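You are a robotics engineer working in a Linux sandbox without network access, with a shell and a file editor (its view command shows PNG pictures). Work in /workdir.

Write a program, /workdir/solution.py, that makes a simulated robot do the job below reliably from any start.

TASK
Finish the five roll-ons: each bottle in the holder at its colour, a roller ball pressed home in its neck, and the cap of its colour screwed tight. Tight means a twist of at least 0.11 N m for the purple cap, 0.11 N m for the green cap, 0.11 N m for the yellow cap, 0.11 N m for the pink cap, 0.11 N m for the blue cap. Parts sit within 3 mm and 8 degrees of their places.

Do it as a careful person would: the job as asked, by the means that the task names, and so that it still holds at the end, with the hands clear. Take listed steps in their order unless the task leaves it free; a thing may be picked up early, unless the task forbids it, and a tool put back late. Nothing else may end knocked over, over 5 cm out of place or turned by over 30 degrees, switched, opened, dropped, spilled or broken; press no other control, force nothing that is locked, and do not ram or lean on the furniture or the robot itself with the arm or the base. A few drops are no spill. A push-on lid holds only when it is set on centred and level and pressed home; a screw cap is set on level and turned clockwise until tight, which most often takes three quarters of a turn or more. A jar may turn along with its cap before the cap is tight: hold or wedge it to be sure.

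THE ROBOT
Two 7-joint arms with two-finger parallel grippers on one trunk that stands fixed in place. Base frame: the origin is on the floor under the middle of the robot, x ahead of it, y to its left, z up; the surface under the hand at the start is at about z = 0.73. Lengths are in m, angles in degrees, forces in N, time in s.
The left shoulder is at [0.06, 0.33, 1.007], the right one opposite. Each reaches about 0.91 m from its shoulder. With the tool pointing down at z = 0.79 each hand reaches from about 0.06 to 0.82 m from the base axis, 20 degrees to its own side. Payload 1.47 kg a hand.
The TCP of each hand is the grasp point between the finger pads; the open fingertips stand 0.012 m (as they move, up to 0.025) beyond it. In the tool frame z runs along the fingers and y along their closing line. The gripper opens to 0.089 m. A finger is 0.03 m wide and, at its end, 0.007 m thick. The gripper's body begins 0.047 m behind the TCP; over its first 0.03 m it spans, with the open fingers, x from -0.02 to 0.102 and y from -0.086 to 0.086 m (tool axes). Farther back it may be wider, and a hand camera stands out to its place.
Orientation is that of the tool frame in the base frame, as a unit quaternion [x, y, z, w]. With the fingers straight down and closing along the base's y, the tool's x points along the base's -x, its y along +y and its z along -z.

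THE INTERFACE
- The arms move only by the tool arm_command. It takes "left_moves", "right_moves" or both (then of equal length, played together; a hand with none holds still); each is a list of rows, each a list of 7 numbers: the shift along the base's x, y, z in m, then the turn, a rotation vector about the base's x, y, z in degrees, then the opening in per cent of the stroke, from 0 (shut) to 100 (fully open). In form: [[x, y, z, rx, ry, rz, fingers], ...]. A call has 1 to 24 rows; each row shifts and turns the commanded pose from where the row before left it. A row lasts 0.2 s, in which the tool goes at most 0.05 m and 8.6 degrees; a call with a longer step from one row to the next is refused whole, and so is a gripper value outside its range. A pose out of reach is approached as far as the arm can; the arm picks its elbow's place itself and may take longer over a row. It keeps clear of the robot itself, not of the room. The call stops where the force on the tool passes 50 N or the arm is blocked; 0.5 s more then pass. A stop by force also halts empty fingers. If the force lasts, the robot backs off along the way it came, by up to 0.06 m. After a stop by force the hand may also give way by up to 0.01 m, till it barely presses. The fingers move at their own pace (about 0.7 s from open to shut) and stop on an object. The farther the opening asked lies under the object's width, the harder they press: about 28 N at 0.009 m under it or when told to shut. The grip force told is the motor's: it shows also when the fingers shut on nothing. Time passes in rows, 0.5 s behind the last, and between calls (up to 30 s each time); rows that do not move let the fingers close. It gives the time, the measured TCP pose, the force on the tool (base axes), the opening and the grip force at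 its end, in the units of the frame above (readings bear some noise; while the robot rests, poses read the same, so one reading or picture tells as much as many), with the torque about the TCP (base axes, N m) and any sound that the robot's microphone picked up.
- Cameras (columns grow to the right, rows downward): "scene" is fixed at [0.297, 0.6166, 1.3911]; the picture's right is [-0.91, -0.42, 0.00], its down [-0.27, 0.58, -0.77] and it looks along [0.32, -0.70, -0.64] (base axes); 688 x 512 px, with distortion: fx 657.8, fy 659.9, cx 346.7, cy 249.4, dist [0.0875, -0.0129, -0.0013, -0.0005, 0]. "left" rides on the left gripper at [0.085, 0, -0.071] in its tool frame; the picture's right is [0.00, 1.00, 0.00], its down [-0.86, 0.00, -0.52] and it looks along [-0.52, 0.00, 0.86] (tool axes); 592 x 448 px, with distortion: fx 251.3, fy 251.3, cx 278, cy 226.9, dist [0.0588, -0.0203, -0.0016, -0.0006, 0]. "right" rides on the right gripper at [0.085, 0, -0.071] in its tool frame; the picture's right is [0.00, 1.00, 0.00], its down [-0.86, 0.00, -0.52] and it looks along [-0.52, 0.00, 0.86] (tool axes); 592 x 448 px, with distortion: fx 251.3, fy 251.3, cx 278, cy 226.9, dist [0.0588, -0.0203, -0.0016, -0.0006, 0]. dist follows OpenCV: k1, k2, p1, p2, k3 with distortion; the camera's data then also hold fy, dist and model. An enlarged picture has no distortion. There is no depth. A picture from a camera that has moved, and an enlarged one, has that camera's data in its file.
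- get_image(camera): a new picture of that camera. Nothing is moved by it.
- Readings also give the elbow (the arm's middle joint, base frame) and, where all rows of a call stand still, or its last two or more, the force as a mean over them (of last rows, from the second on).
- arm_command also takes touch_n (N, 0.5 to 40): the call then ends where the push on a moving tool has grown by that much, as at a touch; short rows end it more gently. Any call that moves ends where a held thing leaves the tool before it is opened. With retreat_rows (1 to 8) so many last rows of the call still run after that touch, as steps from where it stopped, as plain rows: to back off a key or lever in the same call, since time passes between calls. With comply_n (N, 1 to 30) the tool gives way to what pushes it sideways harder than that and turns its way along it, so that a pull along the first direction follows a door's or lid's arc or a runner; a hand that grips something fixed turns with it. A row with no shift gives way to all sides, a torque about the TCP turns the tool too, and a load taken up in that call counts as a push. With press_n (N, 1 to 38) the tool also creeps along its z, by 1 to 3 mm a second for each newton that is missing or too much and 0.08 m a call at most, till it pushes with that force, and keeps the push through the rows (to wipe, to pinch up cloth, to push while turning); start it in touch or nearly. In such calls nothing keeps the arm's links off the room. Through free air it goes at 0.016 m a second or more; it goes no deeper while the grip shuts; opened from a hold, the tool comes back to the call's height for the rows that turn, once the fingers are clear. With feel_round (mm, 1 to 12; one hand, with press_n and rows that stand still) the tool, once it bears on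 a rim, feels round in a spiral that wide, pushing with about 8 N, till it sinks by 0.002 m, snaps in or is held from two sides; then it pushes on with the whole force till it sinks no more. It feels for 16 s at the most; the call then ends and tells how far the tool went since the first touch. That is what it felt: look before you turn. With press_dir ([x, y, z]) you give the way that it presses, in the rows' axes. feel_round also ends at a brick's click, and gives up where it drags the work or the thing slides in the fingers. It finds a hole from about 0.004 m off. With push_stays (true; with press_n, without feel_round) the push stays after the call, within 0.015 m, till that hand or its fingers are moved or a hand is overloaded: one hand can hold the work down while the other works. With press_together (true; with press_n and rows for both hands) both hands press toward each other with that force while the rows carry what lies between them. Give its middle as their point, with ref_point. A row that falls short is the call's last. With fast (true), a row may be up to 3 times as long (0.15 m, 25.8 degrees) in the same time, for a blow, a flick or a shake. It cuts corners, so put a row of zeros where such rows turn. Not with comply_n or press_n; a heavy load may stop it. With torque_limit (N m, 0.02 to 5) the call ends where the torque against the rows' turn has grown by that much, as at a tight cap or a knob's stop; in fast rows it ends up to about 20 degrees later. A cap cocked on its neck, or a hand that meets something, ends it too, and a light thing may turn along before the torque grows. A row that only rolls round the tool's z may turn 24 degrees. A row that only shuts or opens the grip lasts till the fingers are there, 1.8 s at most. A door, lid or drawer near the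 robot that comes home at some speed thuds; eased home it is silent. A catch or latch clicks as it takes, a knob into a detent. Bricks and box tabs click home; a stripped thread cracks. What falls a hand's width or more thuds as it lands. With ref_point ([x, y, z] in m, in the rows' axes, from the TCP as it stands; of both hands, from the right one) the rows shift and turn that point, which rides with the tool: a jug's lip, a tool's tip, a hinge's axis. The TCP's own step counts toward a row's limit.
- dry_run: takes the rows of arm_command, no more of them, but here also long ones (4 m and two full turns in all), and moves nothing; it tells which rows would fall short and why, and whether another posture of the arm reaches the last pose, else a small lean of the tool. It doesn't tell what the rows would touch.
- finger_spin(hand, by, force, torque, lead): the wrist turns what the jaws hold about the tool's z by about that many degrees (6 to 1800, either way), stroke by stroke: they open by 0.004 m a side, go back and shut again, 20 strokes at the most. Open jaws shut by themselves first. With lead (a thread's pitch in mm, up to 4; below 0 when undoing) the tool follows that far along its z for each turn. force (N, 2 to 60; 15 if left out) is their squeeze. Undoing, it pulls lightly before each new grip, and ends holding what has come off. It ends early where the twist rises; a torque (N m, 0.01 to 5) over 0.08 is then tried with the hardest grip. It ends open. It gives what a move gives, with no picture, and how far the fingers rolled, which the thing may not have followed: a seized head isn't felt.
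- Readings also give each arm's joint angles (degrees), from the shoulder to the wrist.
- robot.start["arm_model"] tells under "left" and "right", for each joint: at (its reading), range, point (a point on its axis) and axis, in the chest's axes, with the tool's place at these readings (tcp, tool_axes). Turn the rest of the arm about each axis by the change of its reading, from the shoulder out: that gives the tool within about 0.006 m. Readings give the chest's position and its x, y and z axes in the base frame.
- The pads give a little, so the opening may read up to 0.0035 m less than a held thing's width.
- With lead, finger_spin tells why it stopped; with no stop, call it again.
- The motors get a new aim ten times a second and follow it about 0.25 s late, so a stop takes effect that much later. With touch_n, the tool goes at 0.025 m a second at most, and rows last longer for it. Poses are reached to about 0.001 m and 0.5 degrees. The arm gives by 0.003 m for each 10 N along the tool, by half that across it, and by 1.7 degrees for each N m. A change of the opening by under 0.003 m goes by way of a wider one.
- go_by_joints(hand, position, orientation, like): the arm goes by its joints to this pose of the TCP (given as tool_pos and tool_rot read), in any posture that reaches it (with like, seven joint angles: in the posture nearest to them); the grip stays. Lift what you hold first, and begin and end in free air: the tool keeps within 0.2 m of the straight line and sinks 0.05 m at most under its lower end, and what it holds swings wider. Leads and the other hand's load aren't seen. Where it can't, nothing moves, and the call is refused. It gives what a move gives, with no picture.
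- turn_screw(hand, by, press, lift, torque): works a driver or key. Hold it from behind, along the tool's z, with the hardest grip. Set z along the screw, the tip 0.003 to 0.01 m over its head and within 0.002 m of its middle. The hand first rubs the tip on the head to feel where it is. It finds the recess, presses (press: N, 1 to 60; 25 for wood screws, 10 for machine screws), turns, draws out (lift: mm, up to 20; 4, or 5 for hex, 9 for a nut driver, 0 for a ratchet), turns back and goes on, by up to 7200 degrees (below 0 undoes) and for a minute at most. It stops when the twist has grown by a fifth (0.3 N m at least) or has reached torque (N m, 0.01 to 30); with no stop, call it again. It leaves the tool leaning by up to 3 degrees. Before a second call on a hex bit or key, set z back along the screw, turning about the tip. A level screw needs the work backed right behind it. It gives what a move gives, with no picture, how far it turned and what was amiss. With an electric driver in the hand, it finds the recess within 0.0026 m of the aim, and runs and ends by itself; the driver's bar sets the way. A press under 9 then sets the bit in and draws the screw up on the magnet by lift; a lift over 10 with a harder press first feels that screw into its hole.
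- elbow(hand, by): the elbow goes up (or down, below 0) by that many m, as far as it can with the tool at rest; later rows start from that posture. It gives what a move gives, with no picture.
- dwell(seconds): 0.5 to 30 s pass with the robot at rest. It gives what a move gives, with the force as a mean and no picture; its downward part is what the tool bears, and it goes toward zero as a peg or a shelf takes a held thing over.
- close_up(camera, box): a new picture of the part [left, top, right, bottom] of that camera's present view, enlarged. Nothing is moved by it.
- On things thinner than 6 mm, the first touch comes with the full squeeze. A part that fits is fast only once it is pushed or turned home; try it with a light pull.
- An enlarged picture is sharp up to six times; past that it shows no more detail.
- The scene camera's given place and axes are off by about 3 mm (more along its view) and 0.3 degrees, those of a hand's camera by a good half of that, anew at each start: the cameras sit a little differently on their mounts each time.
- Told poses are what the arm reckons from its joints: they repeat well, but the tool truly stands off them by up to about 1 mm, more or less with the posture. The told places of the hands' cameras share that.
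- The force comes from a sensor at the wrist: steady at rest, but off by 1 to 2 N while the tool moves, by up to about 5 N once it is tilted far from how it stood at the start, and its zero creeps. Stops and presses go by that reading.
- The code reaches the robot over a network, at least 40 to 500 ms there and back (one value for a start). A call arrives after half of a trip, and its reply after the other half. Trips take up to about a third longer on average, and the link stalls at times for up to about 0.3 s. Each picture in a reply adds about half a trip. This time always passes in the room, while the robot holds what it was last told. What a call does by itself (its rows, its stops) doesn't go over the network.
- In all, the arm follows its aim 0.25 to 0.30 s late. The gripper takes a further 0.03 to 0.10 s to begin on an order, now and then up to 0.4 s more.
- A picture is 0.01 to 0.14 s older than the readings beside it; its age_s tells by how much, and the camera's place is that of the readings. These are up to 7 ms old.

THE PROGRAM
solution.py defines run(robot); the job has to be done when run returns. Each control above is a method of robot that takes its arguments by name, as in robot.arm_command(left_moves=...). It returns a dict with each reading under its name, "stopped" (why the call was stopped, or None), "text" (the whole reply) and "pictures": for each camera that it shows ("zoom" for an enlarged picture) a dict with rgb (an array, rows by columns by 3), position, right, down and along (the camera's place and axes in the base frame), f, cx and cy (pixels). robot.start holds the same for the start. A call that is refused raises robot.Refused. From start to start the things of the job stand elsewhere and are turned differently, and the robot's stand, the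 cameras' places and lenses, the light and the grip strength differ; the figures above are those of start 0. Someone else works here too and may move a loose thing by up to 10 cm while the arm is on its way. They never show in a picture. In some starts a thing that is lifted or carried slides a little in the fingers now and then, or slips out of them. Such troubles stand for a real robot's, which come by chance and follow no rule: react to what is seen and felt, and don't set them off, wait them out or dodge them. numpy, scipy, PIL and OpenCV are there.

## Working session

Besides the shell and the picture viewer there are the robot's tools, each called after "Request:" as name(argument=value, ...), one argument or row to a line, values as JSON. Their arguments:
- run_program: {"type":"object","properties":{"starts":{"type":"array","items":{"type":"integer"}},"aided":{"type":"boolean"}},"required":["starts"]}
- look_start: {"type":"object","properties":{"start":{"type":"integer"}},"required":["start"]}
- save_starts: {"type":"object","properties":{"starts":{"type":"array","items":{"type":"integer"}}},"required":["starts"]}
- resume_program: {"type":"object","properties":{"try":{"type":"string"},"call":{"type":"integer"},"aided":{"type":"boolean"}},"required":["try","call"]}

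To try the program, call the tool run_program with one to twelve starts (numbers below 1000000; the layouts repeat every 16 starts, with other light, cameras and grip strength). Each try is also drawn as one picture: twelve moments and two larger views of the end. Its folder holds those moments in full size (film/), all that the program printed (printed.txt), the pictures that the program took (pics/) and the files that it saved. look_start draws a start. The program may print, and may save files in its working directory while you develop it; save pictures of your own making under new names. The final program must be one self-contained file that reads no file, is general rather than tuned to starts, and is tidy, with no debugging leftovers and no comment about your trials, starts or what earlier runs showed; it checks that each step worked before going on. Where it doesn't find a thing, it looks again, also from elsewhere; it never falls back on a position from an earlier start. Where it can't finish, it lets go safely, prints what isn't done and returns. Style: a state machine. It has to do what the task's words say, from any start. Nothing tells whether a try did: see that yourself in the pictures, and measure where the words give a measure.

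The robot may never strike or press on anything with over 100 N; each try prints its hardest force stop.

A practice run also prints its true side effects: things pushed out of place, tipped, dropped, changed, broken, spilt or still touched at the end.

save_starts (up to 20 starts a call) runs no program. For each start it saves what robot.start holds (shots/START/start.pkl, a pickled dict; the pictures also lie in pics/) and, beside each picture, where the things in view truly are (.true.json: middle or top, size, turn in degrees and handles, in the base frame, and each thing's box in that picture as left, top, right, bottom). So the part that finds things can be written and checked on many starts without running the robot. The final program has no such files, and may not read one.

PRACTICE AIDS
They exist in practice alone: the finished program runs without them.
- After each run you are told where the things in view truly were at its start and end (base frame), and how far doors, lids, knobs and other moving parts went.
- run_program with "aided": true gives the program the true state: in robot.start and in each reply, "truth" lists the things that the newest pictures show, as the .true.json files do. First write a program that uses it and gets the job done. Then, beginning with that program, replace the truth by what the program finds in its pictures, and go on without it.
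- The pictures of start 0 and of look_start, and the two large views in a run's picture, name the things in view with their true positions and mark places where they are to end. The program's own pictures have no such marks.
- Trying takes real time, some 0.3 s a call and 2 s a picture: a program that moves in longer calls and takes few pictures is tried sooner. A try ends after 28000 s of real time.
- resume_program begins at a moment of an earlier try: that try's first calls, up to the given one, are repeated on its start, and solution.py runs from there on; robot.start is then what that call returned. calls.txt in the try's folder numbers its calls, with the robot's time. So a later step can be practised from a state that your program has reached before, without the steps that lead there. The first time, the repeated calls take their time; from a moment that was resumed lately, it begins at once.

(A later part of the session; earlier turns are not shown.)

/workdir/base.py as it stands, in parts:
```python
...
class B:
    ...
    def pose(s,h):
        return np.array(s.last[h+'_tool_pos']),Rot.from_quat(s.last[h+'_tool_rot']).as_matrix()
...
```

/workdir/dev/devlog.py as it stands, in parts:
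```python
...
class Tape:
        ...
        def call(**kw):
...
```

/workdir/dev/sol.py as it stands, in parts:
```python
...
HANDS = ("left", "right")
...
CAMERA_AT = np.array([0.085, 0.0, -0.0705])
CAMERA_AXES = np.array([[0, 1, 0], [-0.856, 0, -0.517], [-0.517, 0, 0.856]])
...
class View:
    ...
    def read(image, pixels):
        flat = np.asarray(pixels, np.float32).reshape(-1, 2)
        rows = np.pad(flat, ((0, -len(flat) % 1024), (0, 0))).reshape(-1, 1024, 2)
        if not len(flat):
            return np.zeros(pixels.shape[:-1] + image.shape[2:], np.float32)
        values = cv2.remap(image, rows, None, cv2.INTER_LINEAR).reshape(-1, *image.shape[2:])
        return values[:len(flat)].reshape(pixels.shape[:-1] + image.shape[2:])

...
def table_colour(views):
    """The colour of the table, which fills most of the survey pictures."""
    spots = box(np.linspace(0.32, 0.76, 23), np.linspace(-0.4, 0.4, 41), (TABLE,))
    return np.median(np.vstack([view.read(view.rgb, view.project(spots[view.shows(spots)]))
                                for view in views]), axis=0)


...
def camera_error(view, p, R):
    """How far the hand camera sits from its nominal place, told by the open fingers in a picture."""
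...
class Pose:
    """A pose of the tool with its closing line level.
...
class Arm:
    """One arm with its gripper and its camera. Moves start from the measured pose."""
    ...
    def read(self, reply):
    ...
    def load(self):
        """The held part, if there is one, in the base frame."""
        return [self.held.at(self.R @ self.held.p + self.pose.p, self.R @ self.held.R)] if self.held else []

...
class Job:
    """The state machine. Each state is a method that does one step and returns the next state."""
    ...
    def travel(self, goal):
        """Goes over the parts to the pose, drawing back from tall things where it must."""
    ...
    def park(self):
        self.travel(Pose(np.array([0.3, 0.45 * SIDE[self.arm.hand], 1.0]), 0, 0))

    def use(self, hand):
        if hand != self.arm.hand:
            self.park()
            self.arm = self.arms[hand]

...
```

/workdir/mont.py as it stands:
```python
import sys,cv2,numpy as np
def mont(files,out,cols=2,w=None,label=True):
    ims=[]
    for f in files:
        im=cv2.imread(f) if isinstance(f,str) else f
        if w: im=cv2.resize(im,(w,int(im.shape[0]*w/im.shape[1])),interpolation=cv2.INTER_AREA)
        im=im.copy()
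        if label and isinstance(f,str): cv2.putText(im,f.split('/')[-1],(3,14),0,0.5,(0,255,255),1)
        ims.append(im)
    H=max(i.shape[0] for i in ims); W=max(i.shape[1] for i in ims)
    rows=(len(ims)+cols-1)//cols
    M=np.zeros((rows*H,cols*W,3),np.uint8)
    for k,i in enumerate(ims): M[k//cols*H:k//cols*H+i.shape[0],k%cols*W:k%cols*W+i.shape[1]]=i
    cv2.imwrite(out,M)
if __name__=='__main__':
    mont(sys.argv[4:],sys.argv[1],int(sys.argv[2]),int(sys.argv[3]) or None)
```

```bash
cd /workdir; ls runs runs/009_start2; wc -l runs/009_start*/dev.txt; cut -c1-210 runs/009_start2/dev.txt | head -150
```

```text
runs:
002_start10
003_start0
004_start0
005_start0
006_start0
007_start0
008_start0
008_start1
008_start10
008_start11
008_start4
008_start6
009_start0
009_start2
009_start6

runs/009_start2:
calls.txt
dev.txt
film
film.png
pics
printed.txt
solution.py
tape.pkl
   442 runs/009_start0/dev.txt
   345 runs/009_start2/dev.txt
   660 runs/009_start6/dev.txt
  1447 total
[   0    0.0] SURVEY None right
[   6   13.6]     camera left True [-0.7  1.2  2. ]
[  19   31.3]     camera right True [-2.6  0.4 -0.6]
[  27   42.0]      holder [ 0.5208 -0.0685  0.73  ] yaw -86.3 score 0.70 | err [0.8 0.5 0. ] true yaw -86 tilt 0
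[  27   42.0]      purple bottle [0.5199 0.1462 0.766 ] yaw 50 tilt 0.0 score 0.80 | err [-0.1  1.2  0. ] true yaw 48 tilt 0
[  27   42.0]      roller ball [ 0.6713 -0.1014  0.75  ] yaw 0 tilt 0.0 score 0.84 | err [ 1.3  0.6 -0. ] true yaw 90 tilt 0
[  27   42.0]      roller ball [ 0.7448 -0.1567  0.743 ] yaw 0 tilt 0.0 score 0.82 | err [0.8 0.3 0. ] true yaw 72 tilt 0
[  27   42.0]      roller ball [0.6482 0.1324 0.743 ] yaw 0 tilt 0.0 score 0.78 | err [-0.8  1.4  0. ] true yaw -51 tilt 0
[  27   42.0]      roller ball [ 0.6112 -0.0185  0.743 ] yaw 0 tilt 0.0 score 0.74 | err [0.2 1.5 0. ] true yaw -2 tilt 0
[  27   42.0]      roller ball [0.7882 0.5686 0.7384] yaw -84 tilt 97.0 score 0.68 | err [139.2 437.6  -4.6] true yaw -51 tilt 0
[  27   42.0]      purple cap [ 0.5651 -0.2623  0.7475] yaw 0 tilt 0.0 score 0.72 | err [ 1.1 -0.3  0.5] true yaw 6 tilt 0
[  27   42.0]      green bottle [0.5877 0.191  0.766 ] yaw 21 tilt 0.0 score 0.56 | err [-0.3  1.   0. ] true yaw -69 tilt 0
[  27   42.0]      green cap [ 0.6164 -0.1941  0.7475] yaw 0 tilt 0.0 score 0.79 | err [0.4 0.9 0.5] true yaw -2 tilt 0
[  27   42.0]      yellow bottle [0.5476 0.2857 0.766 ] yaw 41 tilt 0.0 score 0.66 | err [0.6 1.7 0. ] true yaw -51 tilt 0
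[  27   42.0]      yellow cap [ 0.3728 -0.2436  0.7475] yaw 0 tilt 0.0 score 0.92 | err [-0.2  1.4  0.5] true yaw -17 tilt 0
[  27   42.0]      pink bottle [0.389  0.0046 0.766 ] yaw -21 tilt 0.0 score 0.78 | err [-0.   1.6  0. ] true yaw -110 tilt 0
[  27   42.0]      pink cap [ 0.6423 -0.3628  0.7475] yaw 0 tilt 0.0 score 0.90 | err [ 2.3 -0.8  0.5] true yaw -118 tilt 0
[  27   42.0]      blue bottle [0.5936 0.1224 0.766 ] yaw 68 tilt 0.0 score 0.77 | err [-0.4  1.4  0. ] true yaw -23 tilt 0
[  27   42.0]      blue cap [ 0.5622 -0.3283  0.7475] yaw 0 tilt 0.0 score 0.91 | err [ 1.2 -0.3  0.5] true yaw -141 tilt 0
[  27   42.0] PLAN pink bottle right cost 0.1 grip [0.389  0.0046 0.7918] 69/0 open 0.045 -> pink [ 0.5245 -0.1263  0.8038] 4/0
[  27   42.0] APPROACH pink right
[  33   56.9]     refit pink bottle [0.3895 0.0022 0.766 ] yaw 70 tilt 0.0 score 0.84 | err [ 0.5 -0.8  0. ] true yaw -110 tilt 0
[  33   56.9] GRASP pink right
[  35   63.1]     arm_command 5  [] [0.3894, 0.0021, 0.7907] [0.5, -0.9, 0.2] 0.0451
[  37   67.0] CARRY pink right
[  38   69.9] ALIGN pink right
[  41   71.0]     held pink bottle [ 0.5224 -0.1254  0.8822] yaw 4 tilt 1.4 score 0.00 | err [-1.6 -0.4 -1.8] true yaw -176 tilt 0 in hand [-1.9 -0.1 29.9] w 0.0301
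[  41   71.0]      holder [ 0.5205 -0.0694  0.7291] yaw -86.3 score 0.79 | err [ 0.5 -0.4 -0.9] true yaw -86 tilt 0
[  45   75.0]     held pink bottle [ 0.5235 -0.1277  0.8176] yaw 3 tilt 1.3 score 0.00 | err [-2.5 -0.7 -1.4] true yaw -176 tilt 0 in hand [-1.8 -0.2 29.7] w 0.0301
[  45   75.0]      holder [ 0.5201 -0.0696  0.7296] yaw -86.4 score 0.81 | err [ 0.1 -0.6 -0.4] true yaw -86 tilt 0
[  45   75.0] SEAT pink right
[  47   78.4]     arm_command 5  [] [0.524, -0.1275, 0.8301] [-0.1, -0.3, -0.9] 0.0301
[  48   82.9]     arm_command 6 stopped in row 19 (right hand): the force on the tool changed by as much as was asked; the [] [0.5247, -0.1274, 0.8059] [-0.1, -0.2, 0.3] 0.0301
[  48   82.9]     let go [-0.1  0.3 -1.3] w 0.0301
[  50   86.2] CHECK pink right
[  54   88.7]      holder [ 0.5205 -0.0698  0.7298] yaw -86.3 score 0.79 | err [ 0.5 -0.8 -0.2] true yaw -86 tilt 0
[  54   88.7]     seated pink bottle [ 0.524  -0.1272  0.7764] yaw -86 tilt 0.0 score 0.81 | err [-1.  -0.2 -1.6] true yaw -176 tilt 0 off [-0.3  0.4 -1.3]
[  54   88.7] PLAN purple bottle right cost 0.1 grip [0.5199 0.1462 0.7918] 50/0 open 0.045 -> purple [0.5131 0.046  0.8036] 4/0
[  54   88.7] APPROACH purple right
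[  60   94.5]     refit purple bottle [0.52   0.1439 0.766 ] yaw 48 tilt 0.0 score 0.75 | err [ 0.  -1.1  0. ] true yaw 48 tilt 0
[  60   94.5] GRASP purple right
[  62  100.7]     arm_command 5  [] [0.5198, 0.1437, 0.7929] [-0.1, -0.2, 0.3] 0.0451
[  64  104.6] CARRY purple right
[  65  106.9] ALIGN purple right
[  68  108.0]     held purple bottle [0.5121 0.046  0.8862] yaw 4 tilt 1.8 score 0.00 | err [-1.9 -1.  -1.8] true yaw 4 tilt 0 in hand [-1.7 -0.2 28.7] w 0.0301
[  68  108.0]      holder [ 0.5212 -0.07    0.7291] yaw -86.3 score 0.75 | err [ 1.2 -1.  -0.9] true yaw -86 tilt 0
[  72  112.0]     held purple bottle [0.5117 0.0461 0.8181] yaw 4 tilt 1.7 score 0.00 | err [-1.3 -0.9 -1.9] true yaw 4 tilt 0 in hand [-1.7 -0.1 28.6] w 0.0301
[  72  112.0]      holder [ 0.5205 -0.0701  0.7293] yaw -86.2 score 0.76 | err [ 0.5 -1.1 -0.7] true yaw -86 tilt 0
[  72  112.0] SEAT purple right
[  74  115.4]     arm_command 5  [] [0.5138, 0.0452, 0.8288] [0.3, 0.0, -0.3] 0.0301
[  75  120.3]     arm_command 6 stopped in row 21 (right hand): the force on the tool changed by as much as was asked; the [] [0.5139, 0.0452, 0.805] [0.1, 0.0, 0.5] 0.0301
[  75  120.3]     let go [ 0.6 -0.4 -0.8] w 0.0301
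[  77  123.5] CHECK purple right
[  81  126.4]      holder [ 0.5207 -0.0701  0.7292] yaw -86.3 score 0.70 | err [ 0.7 -1.1 -0.8] true yaw -86 tilt 0
[  81  126.4]     seated purple bottle [0.5135 0.0452 0.7766] yaw -87 tilt 0.0 score 0.61 | err [-0.5 -0.8 -1.4] true yaw 4 tilt 0 off [ 0.3 -0.4 -0.9]
[  81  126.4] PLAN green bottle left cost 0.3 grip [0.5877 0.191  0.7918] 21/0 open 0.045 -> green [ 0.5169 -0.0122  0.8031] -86/0
[  81  126.4] APPROACH green right
[  88  137.1]     refit green bottle [0.587  0.1902 0.766 ] yaw 20 tilt 0.0 score 0.70 | err [-1.   0.2  0. ] true yaw -69 tilt 0
[  88  137.1] GRASP green left
[  90  143.3]     arm_command 5  [] [0.5871, 0.1901, 0.793] [0.3, 0.0, 0.2] 0.0451
[  92  147.4] CARRY green left
[  93  151.3] ALIGN green left
[  96  152.5]     held green bottle [ 0.5168 -0.0097  0.8864] yaw -87 tilt 0.9 score 0.00 | err [-0.2  2.3 -1.6] true yaw -176 tilt 1 in hand [-1.7 -0.1 28.9] w 0.0301
[  96  152.5]      holder [ 0.5203 -0.0685  0.7297] yaw -86.6 score 0.95 | err [ 0.3  0.5 -0.3] true yaw -86 tilt 0
[ 100  156.4]     held green bottle [ 0.5169 -0.0098  0.8172] yaw -87 tilt 0.9 score 0.00 | err [-0.1  3.2 -2.8] true yaw -176 tilt 1 in hand [-1.9 -0.1 29.1] w 0.0301
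[ 100  156.4]      holder [ 0.52   -0.0687  0.7294] yaw -86.5 score 0.96 | err [-0.   0.3 -0.6] true yaw -86 tilt 0
[ 100  156.4] SEAT green left
[ 102  159.8]     arm_command 5  [] [0.5161, -0.0123, 0.8293] [-0.2, -0.2, -0.5] 0.0301
[ 103  164.5]     arm_command 6 stopped in row 20 (left hand): the force on the tool changed by as much as was asked; the  [] [0.5161, -0.0115, 0.8047] [0.4, 1.2, 0.7] 0.0301
[ 103  164.5]     let go [-0.3  0.6 -1.9] w 0.0301
[ 105  167.7] CHECK green left
[ 109  171.0]      holder [ 0.5196 -0.0682  0.7289] yaw -86.4 score 0.94 | err [-0.4  0.8 -1.1] true yaw -86 tilt 0
[ 109  171.0]     seated green bottle [ 0.5161 -0.0104  0.7764] yaw -87 tilt 0.0 score 0.41 | err [-0.9  1.6 -1.6] true yaw -176 tilt 0 off [ 0.1 -0.1 -0.4]
[ 109  171.0] PLAN yellow bottle left cost 0.3 grip [0.5476 0.2857 0.7918] 311/0 open 0.045 -> yellow [ 0.5196 -0.0681  0.8027] -86/0
[ 109  171.0] APPROACH yellow left
[ 115  176.5]     refit yellow bottle [0.5469 0.2846 0.766 ] yaw 39 tilt 0.0 score 0.74 | err [-0.1  0.6  0. ] true yaw -51 tilt 0
[ 115  176.5] GRASP yellow left
[ 117  182.7]     arm_command 5  [] [0.547, 0.2844, 0.7923] [0.1, 0.1, 0.5] 0.0451
[ 119  186.6] CARRY yellow left
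[ 120  189.9] ALIGN yellow left
[ 123  191.0]     held yellow bottle [ 0.5196 -0.0656  0.8865] yaw 4 tilt 1.6 score 0.00 | err [-0.4  2.4 -2.5] true yaw -86 tilt 1 in hand [-2.1 -0.  28.2] w 0.0301
[ 123  191.0]      holder [ 0.5207 -0.0685  0.7296] yaw -86.6 score 0.94 | err [ 0.7  0.5 -0.4] true yaw -86 tilt 0
[ 127  194.9]     held yellow bottle [ 0.5204 -0.0683  0.8182] yaw 4 tilt 1.2 score 0.00 | err [-0.6  1.7 -1.8] true yaw -86 tilt 0 in hand [-1.7 -0.1 27.4] w 0.0301
[ 127  194.9]      holder [ 0.5202 -0.0687  0.7296] yaw -86.5 score 0.97 | err [ 0.2  0.3 -0.4] true yaw -86 tilt 0
[ 127  194.9] SEAT yellow left
[ 129  198.4]     arm_command 5  [] [0.52, -0.0691, 0.8275] [0.2, 0.0, -0.6] 0.0301
[ 130  203.2]     arm_command 6 stopped in row 21 (left hand): the force on the tool changed by as much as was asked; the  [] [0.5202, -0.0693, 0.8043] [-0.1, 0.2, 1.0] 0.0301
[ 130  203.2]     let go [ 0.   0.4 -0.7] w 0.0301
[ 132  206.4] CHECK yellow left
[ 136  209.5]      holder [ 0.5204 -0.0682  0.7298] yaw -86.5 score 0.95 | err [ 0.4  0.8 -0.2] true yaw -86 tilt 0
[ 136  209.5]     seated yellow bottle [ 0.5198 -0.0682  0.7766] yaw -87 tilt 0.0 score 0.53 | err [-0.2  1.8 -1.4] true yaw -86 tilt 0 off [-0.5  0.  -1.2]
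[ 136  209.5] PLAN blue bottle left cost 0.5 grip [0.5904 0.1237 0.792 ] 338/8 open 0.045 -> blue [ 0.5272 -0.1806  0.8036] -87/8
[ 136  209.5] APPROACH blue left
[ 142  214.2]     refit blue bottle [0.5935 0.1213 0.766 ] yaw 68 tilt 0.0 score 0.71 | err [-0.5  0.3  0. ] true yaw -23 tilt 0
[ 142  214.2] GRASP blue left
[ 144  220.7]     arm_command 5  [] [0.5901, 0.1223, 0.7917] [0.3, 0.3, 0.3] 0.0451
[ 146  224.5]     arm_command  stopped in row 9 (left hand): the held thing left the tool; the commanded pose is now the  [] [0.5902, 0.1221, 0.9085] [-0.1, 0.2, 0.4] 0.0
[ 146  224.5]   !! Trouble the left arm was stopped on its way: stopped in row 9 (left hand): the held thing left the tool; the commanded pose is now the measured one
[ 146  224.5] RECOVER blue left
[ 146  224.5] SURVEY blue left
[ 164  250.9]      holder [ 0.5208 -0.0689  0.73  ] yaw -86.3 score 0.54 | err [0.8 0.1 0. ] true yaw -86 tilt 0
[ 164  250.9]      roller ball [0.6489 0.1325 0.743 ] yaw 0 tilt 0.0 score 0.82 | err [-0.1  1.5  0. ] true yaw -51 tilt 0
[ 164  250.9]      roller ball [ 0.7449 -0.1561  0.743 ] yaw 0 tilt 0.0 score 0.81 | err [0.9 0.9 0. ] true yaw 72 tilt 0
[ 164  250.9]      roller ball [ 0.6707 -0.0157  0.75  ] yaw 0 tilt 0.0 score 0.77 | err [ 0.7  2.3 -0. ] true yaw 90 tilt 0
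[ 164  250.9]      roller ball [ 0.6705 -0.1015  0.75  ] yaw 0 tilt 0.0 score 0.72 | err [ 0.5  0.5 -0. ] true yaw 90 tilt 0
[ 164  250.9]      roller ball [ 0.6114 -0.0189  0.743 ] yaw 0 tilt 0.0 score 0.66 | err [0.4 1.1 0. ] true yaw -2 tilt 0
[ 164  250.9]      purple cap [ 0.5654 -0.2619  0.7475] yaw 0 tilt 0.0 score 0.73 | err [1.4 0.1 0.5] true yaw 6 tilt 0
[ 164  250.9]      green cap [ 0.6161 -0.1957  0.7475] yaw 0 tilt 0.0 score 0.84 | err [ 0.1 -0.7  0.5] true yaw -2 tilt 0
[ 164  250.9]      yellow cap [ 0.3726 -0.2441  0.7475] yaw 0 tilt 0.0 score 0.90 | err [-0.4  0.9  0.5] true yaw -17 tilt 0
[ 164  250.9]      pink cap [ 0.6414 -0.3629  0.7475] yaw 0 tilt 0.0 score 0.93 | err [ 1.4 -0.9  0.5] true yaw -118 tilt 0
[ 164  250.9]      blue bottle [0.606  0.1236 0.766 ] yaw -28 tilt 0.0 score 0.75 | err [-0.   2.6  0. ] true yaw -30 tilt 0
[ 164  250.9]      blue cap [ 0.5624 -0.3284  0.7475] yaw 0 tilt 0.0 score 0.85 | err [ 1.4 -0.4  0.5] true yaw -141 tilt 0
[ 164  250.9] PLAN blue bottle right cost 1.0 grip [0.6044 0.1206 0.792 ] 62/8 open 0.045 -> blue [ 0.5285 -0.1882  0.804 ] 94/8
[ 164  250.9] APPROACH blue right
[ 170  260.5]     refit blue bottle [0.6067 0.1205 0.766 ] yaw 60 tilt 0.0 score 0.80 | err [ 0.7 -0.5  0. ] true yaw -30 tilt 0
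[ 170  260.5] GRASP blue right
[ 172  266.7]     arm_command 5  [] [0.6049, 0.1176, 0.7919] [0.1, -0.6, 0.3] 0.0448
[ 174  270.7] CARRY blue right
[ 175  273.9] ALIGN blue right
[ 178  275.0]     held blue bottle [ 0.5274 -0.1858  0.8863] yaw -266 tilt 1.1 score 0.00 | err [ 0.4 -1.8 -1.7] true yaw 4 tilt 0 in hand [-1.9 -0.1 27.3] w 0.0301
[ 178  275.0]      holder [ 0.5199 -0.0693  0.7301] yaw -86.3 score 0.96 | err [-0.1 -0.3  0.1] true yaw -86 tilt 0
[ 182  278.9]     held blue bottle [ 0.5277 -0.1866  0.8177] yaw -265 tilt 1.2 score 0.00 | err [-0.3 -2.6 -1.3] true yaw 4 tilt 0 in hand [-2.  -0.2 27.5] w 0.0301
[ 182  278.9]      holder [ 0.5197 -0.0696  0.7302] yaw -86.2 score 0.98 | err [-0.3 -0.6  0.2] true yaw -86 tilt 0
[ 182  278.9] SEAT blue right
[ 184  282.4]     arm_command 5  [] [0.5278, -0.1878, 0.829] [0.3, -0.4, -1.0] 0.0301
[ 185  287.4]     arm_command 6 stopped in row 22 (right hand): the force on the tool changed by as much as was asked; the [] [0.5275, -0.1888, 0.8038] [0.6, -1.3, 0.6] 0.0301
[ 185  287.4]     let go [-0.3 -0.8 -2. ] w 0.0301
[ 187  290.7] CHECK blue right
[ 191  294.6]      holder [ 0.5203 -0.0694  0.7296] yaw -86.0 score 0.65 | err [ 0.3 -0.4 -0.4] true yaw -86 tilt 0
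[ 191  294.6]     seated blue bottle [ 0.5272 -0.1848  0.7778] yaw -87 tilt 0.0 score 0.62 | err [ 0.2 -0.8 -0.2] true yaw 4 tilt 0 off [-1.2  0.3  0.3]
[ 191  294.6] PLAN roller ball right cost 0.0 grip [ 0.6705 -0.1015  0.7739] 15/0 open 0.03 -> yellow [ 0.5203 -0.0694  0.8415] 30/0
[ 191  294.6] APPROACH yellow right
[ 197  300.4]     refit roller ball [ 0.6707 -0.1023  0.75  ] yaw 0 tilt 0.0 score 0.92 | err [ 0.7 -0.3 -0. ] true yaw 90 tilt 0
[ 197  300.4] GRASP yellow right
[ 199  307.4]     arm_command 5  [] [0.6705, -0.1026, 0.7738] [0.4, -1.1, -0.3] 0.0301
[ 201  311.1] CARRY yellow right
[ 202  313.2] ALIGN yellow right
[ 205  314.3]     held roller ball [ 0.5208 -0.0695  0.8642] yaw 15 tilt 0.3 score 0.00 | err [ 0.8 -0.5  0.2] true yaw 105 tilt 0 in hand [ 0.1  0.  24.5] w 0.0147
[ 205  314.3]      holder [ 0.5208 -0.0697  0.7297] yaw -86.3 score 0.69 | err [ 0.8 -0.7 -0.3] true yaw -86 tilt 0
[ 205  314.3]     seated yellow bottle [ 0.5205 -0.0705  0.7777] yaw -87 tilt 0.0 score 0.59 | err [ 0.5 -0.5 -0.3] true yaw -86 tilt 0 off [-0.3 -0.8  0. ]
[ 205  314.3] SEAT yellow right
[ 207  318.6]     arm_command 5  [] [0.52, -0.0705, 0.8535] [0.4, -0.8, -0.2] 0.0147
[ 208  322.9]     arm_command 17 stopped in row 18 (right hand): the force on the tool changed by as much as was asked; the ['heard: snap'] [0.521, -0.0705, 0.8421] [0.7, -0.3, 0.5] 0.0147
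[ 208  322.9]     let go [ 0.8  0.1 -0.1] w 0.0147
[ 210  325.7] CHECK yellow right
[ 214  328.2]      holder [ 0.5206 -0.0699  0.7296] yaw -86.3 score 0.68 | err [ 0.6 -0.9 -0.4] true yaw -86 tilt 0
[ 214  328.2]     seated roller ball [ 0.5208 -0.0704  0.8185] yaw -86 tilt 0.0 score 0.72 | err [ 0.8 -0.4  0.5] true yaw 106 tilt 1 off [ 0.2 -0.5  0.9]
[ 214  328.2] PLAN roller ball right cost 0.0 grip [ 0.6114 -0.0189  0.7669] 15/0 open 0.03 -> blue [ 0.5281 -0.1856  0.8416] 15/0
[ 214  328.2] APPROACH blue right
[ 220  333.0]     refit roller ball [ 0.6121 -0.0205  0.743 ] yaw 0 tilt 0.0 score 0.90 | err [ 1.1 -0.5  0. ] true yaw -2 tilt 0
```

```bash
cd /workdir; sed -i 's/the force on the tool changed by as much as was asked; the */TOUCH /; s/stopped in //' runs/009_start*/dev.txt; f=runs/009_start2/dev.txt; n=$(grep -n "PLAN.* cap" $f | head -1 | cut -d: -f1); tail -n +$n $f | grep -v "holder \[" | cut -c1-200 | head -62
```

```text
[ 322  486.6] PLAN yellow cap right cost 0.0 grip [ 0.3726 -0.2441  0.7691] 15/0 open 0.041 -> yellow [ 0.5205 -0.07    0.8392] 30/0
[ 322  486.6] APPROACH yellow right
[ 328  493.0]     refit yellow cap [ 0.373  -0.2452  0.7475] yaw 0 tilt 0.0 score 1.00 | err [-0.  -0.2  0.5] true yaw -17 tilt 0
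[ 328  493.0] GRASP yellow right
[ 330  500.1]     arm_command 5  [] [0.373, -0.2454, 0.7704] [0.6, -0.4, 0.4] 0.0406
[ 332  504.0] CARRY yellow right
[ 333  506.5] ALIGN yellow right
[ 336  507.6]     held yellow cap [ 0.5203 -0.0704  0.8689] yaw 15 tilt 0.7 score 0.00 | err [ 0.3 -0.4 -1.1] true yaw -3 tilt 0 in hand [-0.7 -0.  23.5] w 0.0259
[ 336  507.6]     seated roller ball [ 0.5203 -0.0706  0.8176] yaw -86 tilt 0.0 score 0.66 | err [ 0.3 -0.6 -0.4] true yaw 106 tilt 0 off [-0.2 -0.7  0.2]
[ 336  507.6] SEAT yellow right
[ 338  511.7]     arm_command 5  [] [0.5208, -0.0701, 0.8603] [0.2, -0.6, 0.3] 0.0259
[ 339  515.5]     arm_command 5 row 15 (right hand): TOUCH [] [0.5209, -0.0703, 0.8469] [0.5, -0.5, 0.3] 0.0259
[ 339  515.5]     let go [-0.1 -0.1  6.1] w 0.0259
[ 341  518.3] CHECK yellow right
[ 345  520.8]     seated yellow cap [ 0.5208 -0.0707  0.8238] yaw -86 tilt 0.0 score 0.98 | err [-0.2 -0.7 -0.2] true yaw -3 tilt 0 off [ 0.4 -0.7  6.4]
[ 345  520.8] SCREW yellow right
[ 347  524.8]     arm_command 5  [] [0.5212, -0.0706, 0.8446] [0.3, -0.5, 0.1] 0.04
[ 348  583.5]     finger_spin  the twist at the wrist rose to the torque asked for ['fingers rolled: 713.0', 'strokes: 7'] [0.5209, -0.0697, 0.8398] [0.3, -0.7, 0.2] 0.0397
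[ 349  585.0] CHECK yellow right
[ 353  588.1]     seated yellow cap [ 0.5208 -0.0698  0.8178] yaw -87 tilt 0.0 score 0.94 | err [-0.2  0.2 -0.2] true yaw -3 tilt 0 off [ 0.1 -0.1  0.1]
[ 353  588.1] PLAN blue cap right cost 0.0 grip [ 0.5624 -0.3284  0.7691] 0/0 open 0.041 -> blue [ 0.5275 -0.1855  0.8394] 15/0
[ 353  588.1] APPROACH blue right
[ 359  593.9]     refit blue cap [ 0.5614 -0.3287  0.7475] yaw 0 tilt 0.0 score 0.97 | err [ 0.4 -0.7  0.5] true yaw -141 tilt 0
[ 359  593.9] GRASP blue right
[ 361  601.0]     arm_command 5  [] [0.5613, -0.3289, 0.7683] [0.6, -0.4, 0.0] 0.0416
[ 363  605.1] CARRY blue right
[ 364  607.2] ALIGN blue right
[ 367  608.4]     held blue cap [ 0.5273 -0.1853  0.8689] yaw 15 tilt 1.5 score 0.00 | err [ 0.3 -0.3 -1.1] true yaw -126 tilt 1 in hand [-0.3 -0.1 21.7] w 0.0256
[ 367  608.4]     seated roller ball [ 0.5286 -0.1847  0.8183] yaw -84 tilt 0.0 score 0.77 | err [0.6 0.3 0.3] true yaw -1 tilt 0 off [-1.  -0.5  0.3]
[ 367  608.4] SEAT blue right
[ 369  612.4]     arm_command 5  [] [0.5299, -0.1849, 0.8598] [0.7, -0.5, -0.3] 0.0256
[ 370  614.9]     arm_command 5 row 9 (right hand): TOUCH [] [0.5298, -0.1849, 0.8528] [0.2, 0.1, 0.2] 0.0256
[ 371  616.4] ALIGN blue right
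[ 374  617.5]     held blue cap [ 0.529  -0.1842  0.8699] yaw 15 tilt 1.4 score 0.00 | err [-0.  -0.2 -1.1] true yaw -126 tilt 0 in hand [-0.3 -0.1 21.7] w 0.0256
[ 374  617.5]     seated roller ball [ 0.5284 -0.1847  0.818 ] yaw -84 tilt 0.0 score 0.75 | err [ 0.4 -0.7  0. ] true yaw -1 tilt 0 off [-1.  -0.6  0.1]
[ 374  617.5] SEAT blue right
[ 376  621.6]     arm_command 5  [] [0.5297, -0.1851, 0.8594] [0.5, -0.5, 0.0] 0.0256
[ 377  624.3]     arm_command 5 row 10 (right hand): TOUCH [] [0.5298, -0.1843, 0.8523] [0.2, -0.5, 0.4] 0.0256
[ 378  625.8]   !! Trouble the blue cap does not go in
[ 378  625.8] RECOVER blue right
[ 381  630.7]   !! Trouble the right arm does not get to its place
[ 381  630.7] RECOVER blue right
[ 384  633.6]   !! Trouble the right arm does not get to its place
[ 384  633.6] RECOVER blue right
[ 387  636.5]   !! Trouble the right arm does not get to its place
[ 387  636.5] RECOVER blue right
[ 390  639.4]   !! Trouble the right arm does not get to its place
[ 390  639.4] RECOVER blue right
[ 393  642.3]   !! Trouble the right arm does not get to its place
[ 393  642.3] RECOVER blue right
[ 396  645.1]   !! Trouble the right arm does not get to its place
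[ 396  645.1] RECOVER blue right
[ 399  648.0]   !! Trouble the right arm does not get to its place
[ 399  648.0] RECOVER blue right
[ 402  650.9]   !! Trouble the right arm does not get to its place
[ 402  650.9] RECOVER blue right
[ 405  653.8]   !! Trouble the right arm does not get to its place
[ 405  653.8] RECOVER blue right
[ 408  656.7]   !! Trouble the right arm does not get to its place
[ 408  656.7] RECOVER blue right
[ 411  659.6]   !! Trouble the right arm does not get to its place
[ 411  659.6] RECOVER blue right
```

```bash
cd /workdir; f=runs/009_start6/dev.txt; n=$(grep -n "PLAN purple bottle" $f | head -1 | cut -d: -f1); tail -n +$n $f | cut -c1-190 | head -32
```

```text
[  30   44.3] PLAN purple bottle left cost 0.0 grip [0.5402 0.3077 0.7918] 18/0 open 0.045 -> purple [ 0.5061 -0.0766  0.8038] 330/0
[  30   44.3] APPROACH purple right
[  37   62.4]     refit purple bottle [0.5384 0.3071 0.766 ] yaw 18 tilt 0.0 score 0.78 | err [-0.6  0.1  0. ] true yaw 18 tilt 0
[  37   62.4] GRASP purple left
[  39   68.5]     arm_command 5  [] [0.5383, 0.3074, 0.7906] [0.2, 0.1, 0.0] 0.0452
[  41   72.4] CARRY purple left
[  42   75.7] ALIGN purple left
[  45   76.8]     held purple bottle [ 0.5048 -0.0759  0.8873] yaw -30 tilt 1.4 score 0.00 | err [-1.2  1.1 -0.7] true yaw -31 tilt 0 in hand [-1.8  0.  25.8] w 0.03
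[  45   76.8]      holder [0.5646 0.0234 0.7298] yaw 60.2 score 0.80 | err [ 1.6  0.4 -0.2] true yaw 60 tilt 0
[  49   80.7]     held purple bottle [ 0.5065 -0.0765  0.8172] yaw -30 tilt 1.6 score 0.00 | err [-1.5  1.5 -1.8] true yaw -30 tilt 0 in hand [-1.8 -0.  25.9] w 0.03
[  49   80.7]      holder [0.5644 0.0234 0.7298] yaw 60.1 score 0.86 | err [ 1.4  0.4 -0.2] true yaw 60 tilt 0
[  49   80.7] SEAT purple left
[  51   84.1]     arm_command 5  [] [0.5077, -0.0771, 0.8268] [-0.3, 0.0, -0.5] 0.03
[  52   86.4]     arm_command 6 row 8 (left hand): TOUCH c [] [0.5073, -0.0773, 0.8201] [-0.5, 0.3, -0.4] 0.03
[  53   88.5] ALIGN purple left
[  56   89.8]     held purple bottle [ 0.5052 -0.0758  0.8873] yaw -30 tilt 2.1 score 0.00 | err [-2.8  2.2 -2.7] true yaw -30 tilt 1 in hand [-2.7 -0.1 27.1] w 0.03
[  56   89.8]      holder [0.5645 0.0235 0.7297] yaw 60.2 score 0.81 | err [ 1.5  0.5 -0.3] true yaw 60 tilt 0
[  60   93.6]     held purple bottle [ 0.5066 -0.077   0.8187] yaw -30 tilt 1.6 score 0.00 | err [-1.4  1.  -1.3] true yaw -30 tilt 0 in hand [-1.7 -0.1 25.9] w 0.03
[  60   93.6]      holder [0.5643 0.0232 0.73  ] yaw 60.1 score 0.86 | err [ 1.3  0.2 -0. ] true yaw 60 tilt 0
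[  60   93.6] SEAT purple left
[  62   97.2]     arm_command 5  [] [0.507, -0.0773, 0.8262] [-0.1, 0.1, -0.4] 0.03
[  63   99.6]     arm_command 6 row 9 (left hand): TOUCH c [] [0.5067, -0.0771, 0.819] [-0.5, 0.6, -0.8] 0.03
[  64  101.8] ALIGN purple left
[  67  102.9]     held purple bottle [ 0.5047 -0.0761  0.8886] yaw -30 tilt 1.7 score 0.00 | err [-2.3  0.9 -2.4] true yaw -30 tilt 1 in hand [-2.1  0.  26.3] w 0.03
[  67  102.9]      holder [0.5643 0.0234 0.7295] yaw 60.2 score 0.82 | err [ 1.3  0.4 -0.5] true yaw 60 tilt 0
[  71  106.8]     held purple bottle [ 0.5063 -0.0776  0.8185] yaw -30 tilt 1.7 score 0.00 | err [-1.7  1.4 -1.5] true yaw -30 tilt 0 in hand [-1.7 -0.1 25.9] w 0.03
[  71  106.8]      holder [0.5643 0.0231 0.73  ] yaw 60.2 score 0.86 | err [1.3 0.1 0. ] true yaw 60 tilt 0
[  71  106.8] SEAT purple left
[  73  110.2]     arm_command 5  [] [0.5071, -0.0774, 0.8267] [-0.5, 0.2, -0.6] 0.03
[  74  112.4]     arm_command 6 row 8 (left hand): TOUCH c [] [0.507, -0.0778, 0.8209] [-0.6, 0.4, 0.0] 0.03
[  75  114.5]   !! Trouble the purple bottle does not go in
[  75  114.5] RECOVER purple left
```

```bash
cd /workdir; cat > dev/tape.py <<'E'
import pickle,sys,numpy as np,cv2,glob,re
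sys.path.insert(0,'/workdir'); sys.path.insert(0,'/workdir/dev')
from sol import *
from data import bgr,classes,draw,showmap,mont
np.set_printoptions(precision=4,suppress=True,linewidth=200)
def tape(run):
    L=[]
    with open(f'/workdir/runs/{run}/tape.pkl','rb') as f:
        while True:
            try: L.append(pickle.load(f))
            except (EOFError,pickle.UnpicklingError): break
    return L
def dec(o):
    o=dict(o)
    if o.get('pictures'): o['pictures']={k:{**v,'rgb':cv2.imdecode(v['rgb'],1)} for k,v in o['pictures'].items()}
    return o
class Rec:
    """Offline access to a tape: arms as they were at any call."""
    Refused=ValueError
    def __init__(s,run):
        s.L=tape(run); s.start=dec(s.L[0][2]); s.arms={h:Arm(s,h) for h in HANDS}; s.run=run
        s.log=open(f'/workdir/runs/{run}/dev.txt').read().split('\n')
        for h in HANDS:
            pics=[i for i,(n,k,o) in enumerate(s.L) if n=='get_image' and k['camera']==h][:5]
            zoom=[i for i,(n,k,o) in enumerate(s.L) if n=='close_up' and k['camera']==h][0]
            a=s.arms[h]; a.table_rgb=table_colour([s.view(i) for i in pics[1:]])
            v=s.view(zoom,False); e,sc=camera_error(v,a.pose.p,v.axes.T@CAMERA_AXES); a.camera_at=CAMERA_AT+e
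    def arm(s,i,h=None):
        h=h or s.L[i][1]['camera']; a=s.arms[h]
        while h+'_tool_pos' not in s.L[i][2]: i-=1
        a.read(s.L[i][2]); return a
    def view(s,i,masked=True):
        n,k,o=s.L[i]; a=s.arm(i); return a.view(dec(o)['pictures']['zoom' if n=='close_up' else a.hand],masked)
    def truth(s,i):
        while not s.L[i][2].get('truth'): i-=1
        return s.L[i][2]['truth']
    def true(s,i,name,near=None):
        T=[t for t in s.truth(i) if t['name']==name]
        return T[0] if near is None else min(T,key=lambda t:np.linalg.norm(np.array(t['centre'])-near))
    def calls(s,a,b):
        for i in range(a,b+1):
            n,k,o=s.L[i]; h=k.get('hand') or k.get('camera') or ('left' if 'left_moves' in k else 'right')
            rows=np.array(k.get(h+'_moves',[[0]*7]))
            print(i,n,h[0],len(rows),rows.sum(0)[:6].round(3),round(rows[-1][6]),{a:b for a,b in k.items() if 'moves' not in a and a not in('hand','camera')},o.get(h+'_tool_pos',''),o.get(h+'_joint angles',''),o.get(h+'_grip_width',''),(o.get('stopped') or '')[:70],[l[:260] for l in o['text'].split('\n') if not l.startswith(('t:','left_','right_','chest','stopped')) and l] if n in('arm_command','dry_run','finger_spin') else '')
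if __name__=='__main__':
    Rec(sys.argv[1]).calls(int(sys.argv[2]),int(sys.argv[3]))
E
python3 dev/tape.py 009_start2 378 383; grep -n "does not get" runs/009_start0/dev.txt runs/009_start6/dev.txt | head -1;  grep  "does not get" runs/009_start6/dev.txt
```

```text
378 arm_command r 4 [ 0.     0.     0.039 -0.219 -0.059 -0.   ] 0 {} [0.5293, -0.1852, 0.8913] [125.3, -42.5, -95.7, 115.9, -46.5, 67.4, 34.8] 0.0256  ["right joints allow a turn about the tool's z of: [160.0, -220.0]"]
379 arm_command r 14 [-0.169  0.362  0.    -0.203 -0.061 45.068] 0 {} [0.385, 0.1232, 0.8918] [175.4, -62.9, -92.4, 98.1, -63.9, 84.3, 38.2] 0.0256  ['right hand out of reach, approached as far as the arm can: row 11 (row 11: joint 1 at its end (1 is at the shoulder); short by 0.026 m and 3.0 degrees)', "right joints allow a turn about the tool's z of: [130.0, -210.0]"]
380 arm_command r 4 [-0.025  0.053 -0.     0.201  0.482  6.614] 0 {} [0.3854, 0.1227, 0.8918] [175.3, -62.8, -92.4, 98.1, -63.8, 84.3, 38.1] 0.0256  ['right hand out of reach, approached as far as the arm can: row 1 (row 1: joint 1 at its end (1 is at the shoulder); short by 0.029 m and 3.0 degrees)', "right joints allow a turn about the tool's z of: [130.0, -210.0]"]
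381 arm_command r 4 [-0.025  0.054 -0.     0.201  0.482  6.614] 0 {} [0.3865, 0.1231, 0.8915] [175.4, -62.9, -92.5, 97.9, -63.8, 84.3, 38.0] 0.0256  ['right hand out of reach, approached as far as the arm can: row 1 (row 1: joint 1 at its end (1 is at the shoulder); short by 0.029 m and 3.0 degrees)', "right joints allow a turn about the tool's z of: [130.0, -210.0]"]
382 arm_command r 4 [-0.026  0.053 -0.     0.294  0.421  6.615] 0 {} [0.3875, 0.1239, 0.8929] [175.3, -63.0, -92.3, 97.8, -63.8, 84.0, 37.9] 0.0256  ['right hand out of reach, approached as far as the arm can: row 1 (row 1: joint 1 at its end (1 is at the shoulder); short by 0.029 m and 3.0 degrees)', "right joints allow a turn about the tool's z of: [130.0, -210.0]"]
383 arm_command r 4 [-0.027  0.053 -0.001 -0.214  0.142  6.614] 0 {} [0.3874, 0.1239, 0.8928] [175.3, -63.0, -92.3, 97.9, -63.8, 84.0, 37.9] 0.0256  ['right hand out of reach, approached as far as the arm can: row 1 (row 1: joint 1 at its end (1 is at the shoulder); short by 0.029 m and 3.0 degrees)', "right joints allow a turn about the tool's z of: [130.0, -210.0]"]
runs/009_start0/dev.txt:385:[ 597 1062.0]   !! Trouble the right arm does not get to its place
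[ 396  608.8]   !! Trouble the right arm does not get to its place
```

```bash
cd /workdir; cat > tmp/j.py <<'E'
import sys; sys.path.insert(0,'/workdir/dev')
from tape import *
L=tape(sys.argv[1]); h=sys.argv[2]; last=None
for i,(n,k,o) in enumerate(L[:int(sys.argv[3])]):
    if h+'_joint angles' in o:
        j=np.array(o[h+'_joint angles'])
        if last is None or abs(j-last)[:3].max()>22:
            print(i,n[:3],np.round(o[h+'_tool_pos'],2),j.round(0),np.round(o[h+'_elbow'],2)); last=j
E
python3 tmp/j.py 009_start2 right 380; python3 tmp/j.py 009_start2 left 380;  python3 - <<'E'
import pickle
d=pickle.load(open('/workdir/shots/0/start.pkl','rb'))
for h in ('left','right'): print(d['arm_model'][h])
E
```

```text
0 sta [ 0.46 -0.28  1.01] [  86.  -38.  -62.  122.  -34.   80. -143.] [ 0.09 -0.5   1.25]
1 arm [ 0.3  -0.45  1.  ] [ 12. -50. -29. 146. -22.  81.  -4.] [-0.13 -0.4   1.23]
16 arm [ 0.46 -0.34  1.  ] [ 26. -24. -25. 136. -12.  58.   8.] [ 0.   -0.38  1.29]
22 arm [ 0.68 -0.34  1.  ] [ 25.  14. -28. 103.  10.  42.  -8.] [ 0.18 -0.3   1.28]
26 arm [ 0.46 -0.11  1.  ] [ 52. -11. -19. 124. -10.  57.  37.] [ 0.07 -0.35  1.3 ]
35 arm [0.39 0.   0.79] [ 62.  17. -16. 129.   8.  35. -30.] [ 0.14 -0.22  1.27]
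57 arm [0.52 0.15 0.88] [ 54.  44. -13.  69.   9.  68.  -8.] [ 0.21 -0.14  1.18]
82 arm [ 0.3  -0.45  1.  ] [ 25. -56. -36. 145. -30.  86.   5.] [-0.13 -0.45  1.21]
159 arm [ 0.63 -0.4   1.  ] [ 55.  10. -66. 114.  18.  41. -20.] [ 0.14 -0.3   1.29]
163 arm [ 0.41 -0.17  1.  ] [ 79. -35. -43. 136. -33.  67.  52.] [ 0.07 -0.47  1.27]
167 arm [0.6  0.12 0.88] [ 58.  54. -36.  61.  35.  67. -38.] [ 0.22 -0.12  1.15]
175 arm [ 0.53 -0.19  0.91] [ 60.   9. -47. 119.  18.  55. -91.] [ 0.13 -0.28  1.29]
194 arm [ 0.67 -0.1   0.88] [ 48.  49. -44.  71.  34.  72. -11.] [ 0.25 -0.17  1.17]
202 arm [ 0.52 -0.07  0.89] [ 76.  24. -52. 110.  23.  57. -16.] [ 0.14 -0.19  1.26]
222 arm [ 0.61 -0.02  0.77] [ 58.  54. -40.  83.  38.  57.  -7.] [ 0.23 -0.13  1.15]
225 arm [ 0.53 -0.19  0.89] [ 74.  17. -60. 119.  19.  54. -11.] [ 0.13 -0.24  1.28]
240 arm [ 0.67 -0.02  0.88] [ 53.  48. -39.  74.  33.  61. -19.] [ 0.24 -0.16  1.17]
248 arm [0.5  0.04 0.89] [ 79.  26. -44. 106.  26.  48. -22.] [ 0.13 -0.18  1.25]
265 arm [ 0.3  -0.45  1.  ] [ 38. -64. -42. 144. -37.  93.  15.] [-0.11 -0.51  1.17]
298 arm [ 0.74 -0.16  0.88] [ 159.  -52. -126.   79.  -50.   55.   24.] [ 0.31 -0.38  1.16]
306 arm [ 0.51 -0.01  0.89] [ 150.  -29. -110.  120.  -46.   42.   37.] [ 0.22 -0.37  1.25]
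325 arm [ 0.37 -0.24  0.88] [ 78. -42. -61. 151. -42.  60.  33.] [ 0.07 -0.51  1.24]
330 arm [ 0.37 -0.25  0.77] [ 98. -25. -91. 156. -48.  34.  35.] [ 0.13 -0.44  1.27]
332 arm [ 0.37 -0.25  0.89] [ 76. -43. -58. 150. -40.  63.  33.] [ 0.06 -0.51  1.24]
333 arm [ 0.52 -0.07  0.89] [ 152.  -33. -113.  108.  -35.   62.   24.] [ 0.24 -0.37  1.24]
348 fin [ 0.52 -0.07  0.84] [ 147.  -56. -101.  108.  -60.   71.   -3.] [ 0.3  -0.42  1.16]
356 arm [ 0.56 -0.33  0.88] [112. -45. -99. 114. -49.  67.  33.] [ 0.19 -0.51  1.21]
379 arm [0.38 0.12 0.89] [175. -63. -92.  98. -64.  84.  38.] [ 0.32 -0.3   1.14]
0 sta [0.43 0.16 1.05] [  40.  -14.  -14.  118.   -4.   76. -153.] [0.05 0.35 1.3 ]
3 arm [0.46 0.34 1.  ] [  4. -22.  -5. 136.  -2.  56.   0.] [-0.    0.34  1.3 ]
9 arm [0.68 0.34 1.  ] [  4.  13.  -5. 103.   2.  43.  -3.] [0.18 0.33 1.28]
13 arm [0.46 0.11 1.  ] [ 26. -10.   4. 125.  -5.  57.  33.] [0.06 0.33 1.31]
15 arm [0.3  0.45 1.  ] [  9. -48. -27. 146. -20.  80.  -6.] [-0.12  0.38  1.24]
85 arm [0.59 0.19 0.88] [ 25.  20. -12. 107.   5.  54.  33.] [0.2  0.28 1.26]
147 arm [0.41 0.4  1.  ] [  8. -33. -17. 143.  -9.  59.  -4.] [-0.05  0.36  1.28]
149 arm [0.63 0.4  1.  ] [ 12.   5. -20. 114.   7.  40. -12.] [0.13 0.33 1.3 ]
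153 arm [0.41 0.17 1.  ] [ 34. -25.  -6. 138.  -9.  58.  32.] [-0.    0.38  1.29]
155 arm [0.3  0.45 1.  ] [ 17. -51. -32. 146. -24.  82.  -1.] [-0.12  0.41  1.23]
268 arm [0.65 0.13 0.88] [ 36.  36. -23.  84.  15.  62.  -5.] [0.24 0.22 1.22]
294 arm [0.3  0.45 1.  ] [ 21. -54. -34. 146. -27.  84.   2.] [-0.13  0.43  1.21]
{'at': [40.47, -7.75, -11.9, 119.56, -1.72, 68.04, -150.66], 'range': [[-175.0, 175.0], [-116.0, 118.0], [-175.0, 175.0], [-3.0, 181.0], [-175.0, 175.0], [-95.0, 178.0], [-175.0, 175.0]], 'point': [[0.06, 0.33, 0.0], [0.06, 0.33, 0.0], [0.0299, 0.3556, 0.2903], [0.0757, 0.3308, 0.2973], [0.379, 0.1631, 0.241], [0.379, 0.1631, 0.241], [0.4453, 0.1259, 0.144]], 'axis': [[0.0, 0.0, -1.0], [0.6491, 0.7607, 0.0], [0.1026, -0.0875, -0.9909], [0.4797, 0.877, -0.0278], [-0.8086, 0.4542, 0.374], [0.4897, 0.8719, 0.0], [0.0001, -0.0001, 1.0]], 'slides': [False, False, False, False, False, False, False], 'tcp': [0.4453, 0.1259, -0.0058], 'tool_axes': [[-1.0, -0.0003, 0.0001], [-0.0003, 1.0, 0.0001], [-0.0001, 0.0001, -1.0]]}
{'at': [81.37, -28.07, -50.26, 125.78, -22.12, 74.25, -139.0], 'range': [[-175.0, 175.0], [-116.0, 118.0], [-175.0, 175.0], [-3.0, 181.0], [-175.0, 175.0], [-95.0, 178.0], [-175.0, 175.0]], 'point': [[0.06, -0.33, 0.0], [0.06, -0.33, 0.0], [0.0393, -0.4663, 0.2585], [0.0837, -0.4431, 0.2743], [0.3664, -0.2363, 0.2503], [0.3664, -0.2363, 0.2503], [0.4238, -0.1865, 0.1533]], 'axis': [[0.0, 0.0, 1.0], [-0.9887, 0.1501, 0.0], [-0.0706, -0.4653, 0.8823], [-0.5302, 0.7667, 0.3619], [0.7267, 0.6309, -0.2718], [-0.6557, 0.7551, -0.0006], [0.0001, -0.0007, -1.0]], 'slides': [False, False, False, False, False, False, False], 'tcp': [0.4238, -0.1866, 0.0035], 'tool_axes': [[-1.0, 0.0006, -0.0001], [0.0006, 1.0, -0.0007], [0.0001, -0.0007, -1.0]]}
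```

```bash
cd /workdir; cat dev/sol.py > solution.py; cat >> solution.py <<'E'
def run(robot):
    job=Job(robot); f=open('dev.txt','w')
    last={}
    rd=Arm.read
    def read(s,o): last.update(o); return rd(s,o)
    Arm.read=read
    def show(tag):
        h=job.arm.hand
        print(tag,last['t'],np.round(job.arm.pose.p,4),np.round(last[h+'_joint angles']),np.round(last[h+'_elbow'],2),last['stopped'],[l[:150] for l in last['text'].split('\n') if not l.startswith(('t:','left','right','chest','stopped')) and l],file=f,flush=True)
    job.use('left'); job.park(); job.use('right'); a=job.arm; a.opening=0.04
    for x,y,yaw in [(0.3,-0.45,0),(0.74,-0.16,15),(0.37,-0.24,15),(0.52,-0.07,30),(0.39,0.1,60),(0.4,-0.4,-60),(0.6,0.1,100)]:
        job.travel(Pose(np.array([x,y,0.9 if x>0.3 else 1.0]),yaw,8 if x>0.7 else 0)); show('move ')
        a.read(robot.elbow(hand='right',by=0.1)); show('elbow')
    for k in range(3):
        job.park(); show('park '); job.travel(Pose(np.array([0.74,-0.16,0.9]),15,8)); show('far  ')
    job.travel(Pose(np.array([0.46,-0.34,1.0]),0,0)); show('mid  ')
    a.read(robot.go_by_joints(hand='right',position=[0.46,-0.34,1.0],orientation=[1,0,0,0],like=[0,-22,0,136,0,66,0])); show('joints')
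E
```

```text
(no output)
```

Request:
run_program(
  starts=[2],
  aided=true,
)

```text
start 2: the program ran to its end; ended at 77 s after 27 calls; force stops 0; side effects: none; picture: runs/010_start2/film.png
truly, at the start (base frame, m): bottle holder middle [0.52, -0.069, 0.746], turned -86.0 degrees; purple bottle middle [0.52, 0.145, 0.766], turned 48.0 degrees; green bottle middle [0.588, 0.19, 0.766], turned -69.0 degrees; yellow bottle middle [0.547, 0.284, 0.766], turned -51.0 degrees; pink bottle middle [0.389, 0.003, 0.766], turned -110.0 degrees; blue bottle middle [0.594, 0.121, 0.766], turned -23.0 degrees; roller ball middle [0.649, 0.131, 0.743], turned -51.0 degrees; purple cap middle [0.564, -0.262, 0.747], turned 6.0 degrees; roller ball middle [0.67, -0.018, 0.75], turned 90.0 degrees; green cap middle [0.616, -0.195, 0.747], turned -2.0 degrees; roller ball middle [0.611, -0.02, 0.743], turned -2.0 degrees; yellow cap middle [0.373, -0.245, 0.747], turned -17.0 degrees; roller ball middle [0.67, -0.102, 0.75], turned 90.0 degrees; pink cap middle [0.64, -0.362, 0.747], turned -118.0 degrees; roller ball middle [0.744, -0.157, 0.743], turned 72.0 degrees; blue cap middle [0.561, -0.328, 0.747], turned -141.0 degrees
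truly, at the end (base frame, m): bottle holder middle [0.52, -0.069, 0.746], turned -86.0 degrees; purple bottle middle [0.52, 0.145, 0.766], turned 48.0 degrees; green bottle middle [0.588, 0.19, 0.766], turned -69.0 degrees; yellow bottle middle [0.547, 0.284, 0.766], turned -51.0 degrees; pink bottle middle [0.389, 0.003, 0.766], turned -110.0 degrees; blue bottle middle [0.594, 0.121, 0.766], turned -23.0 degrees; roller ball middle [0.649, 0.131, 0.743], turned -51.0 degrees; purple cap middle [0.564, -0.262, 0.747], turned 6.0 degrees; roller ball middle [0.67, -0.018, 0.75], turned 90.0 degrees; green cap middle [0.616, -0.195, 0.747], turned -2.0 degrees; roller ball middle [0.611, -0.02, 0.743], turned -2.0 degrees; yellow cap middle [0.373, -0.245, 0.747], turned -17.0 degrees; roller ball middle [0.67, -0.102, 0.75], turned 90.0 degrees; pink cap middle [0.64, -0.362, 0.747], turned -118.0 degrees; roller ball middle [0.744, -0.157, 0.743], turned 72.0 degrees; blue cap middle [0.561, -0.328, 0.747], turned -141.0 degrees
```

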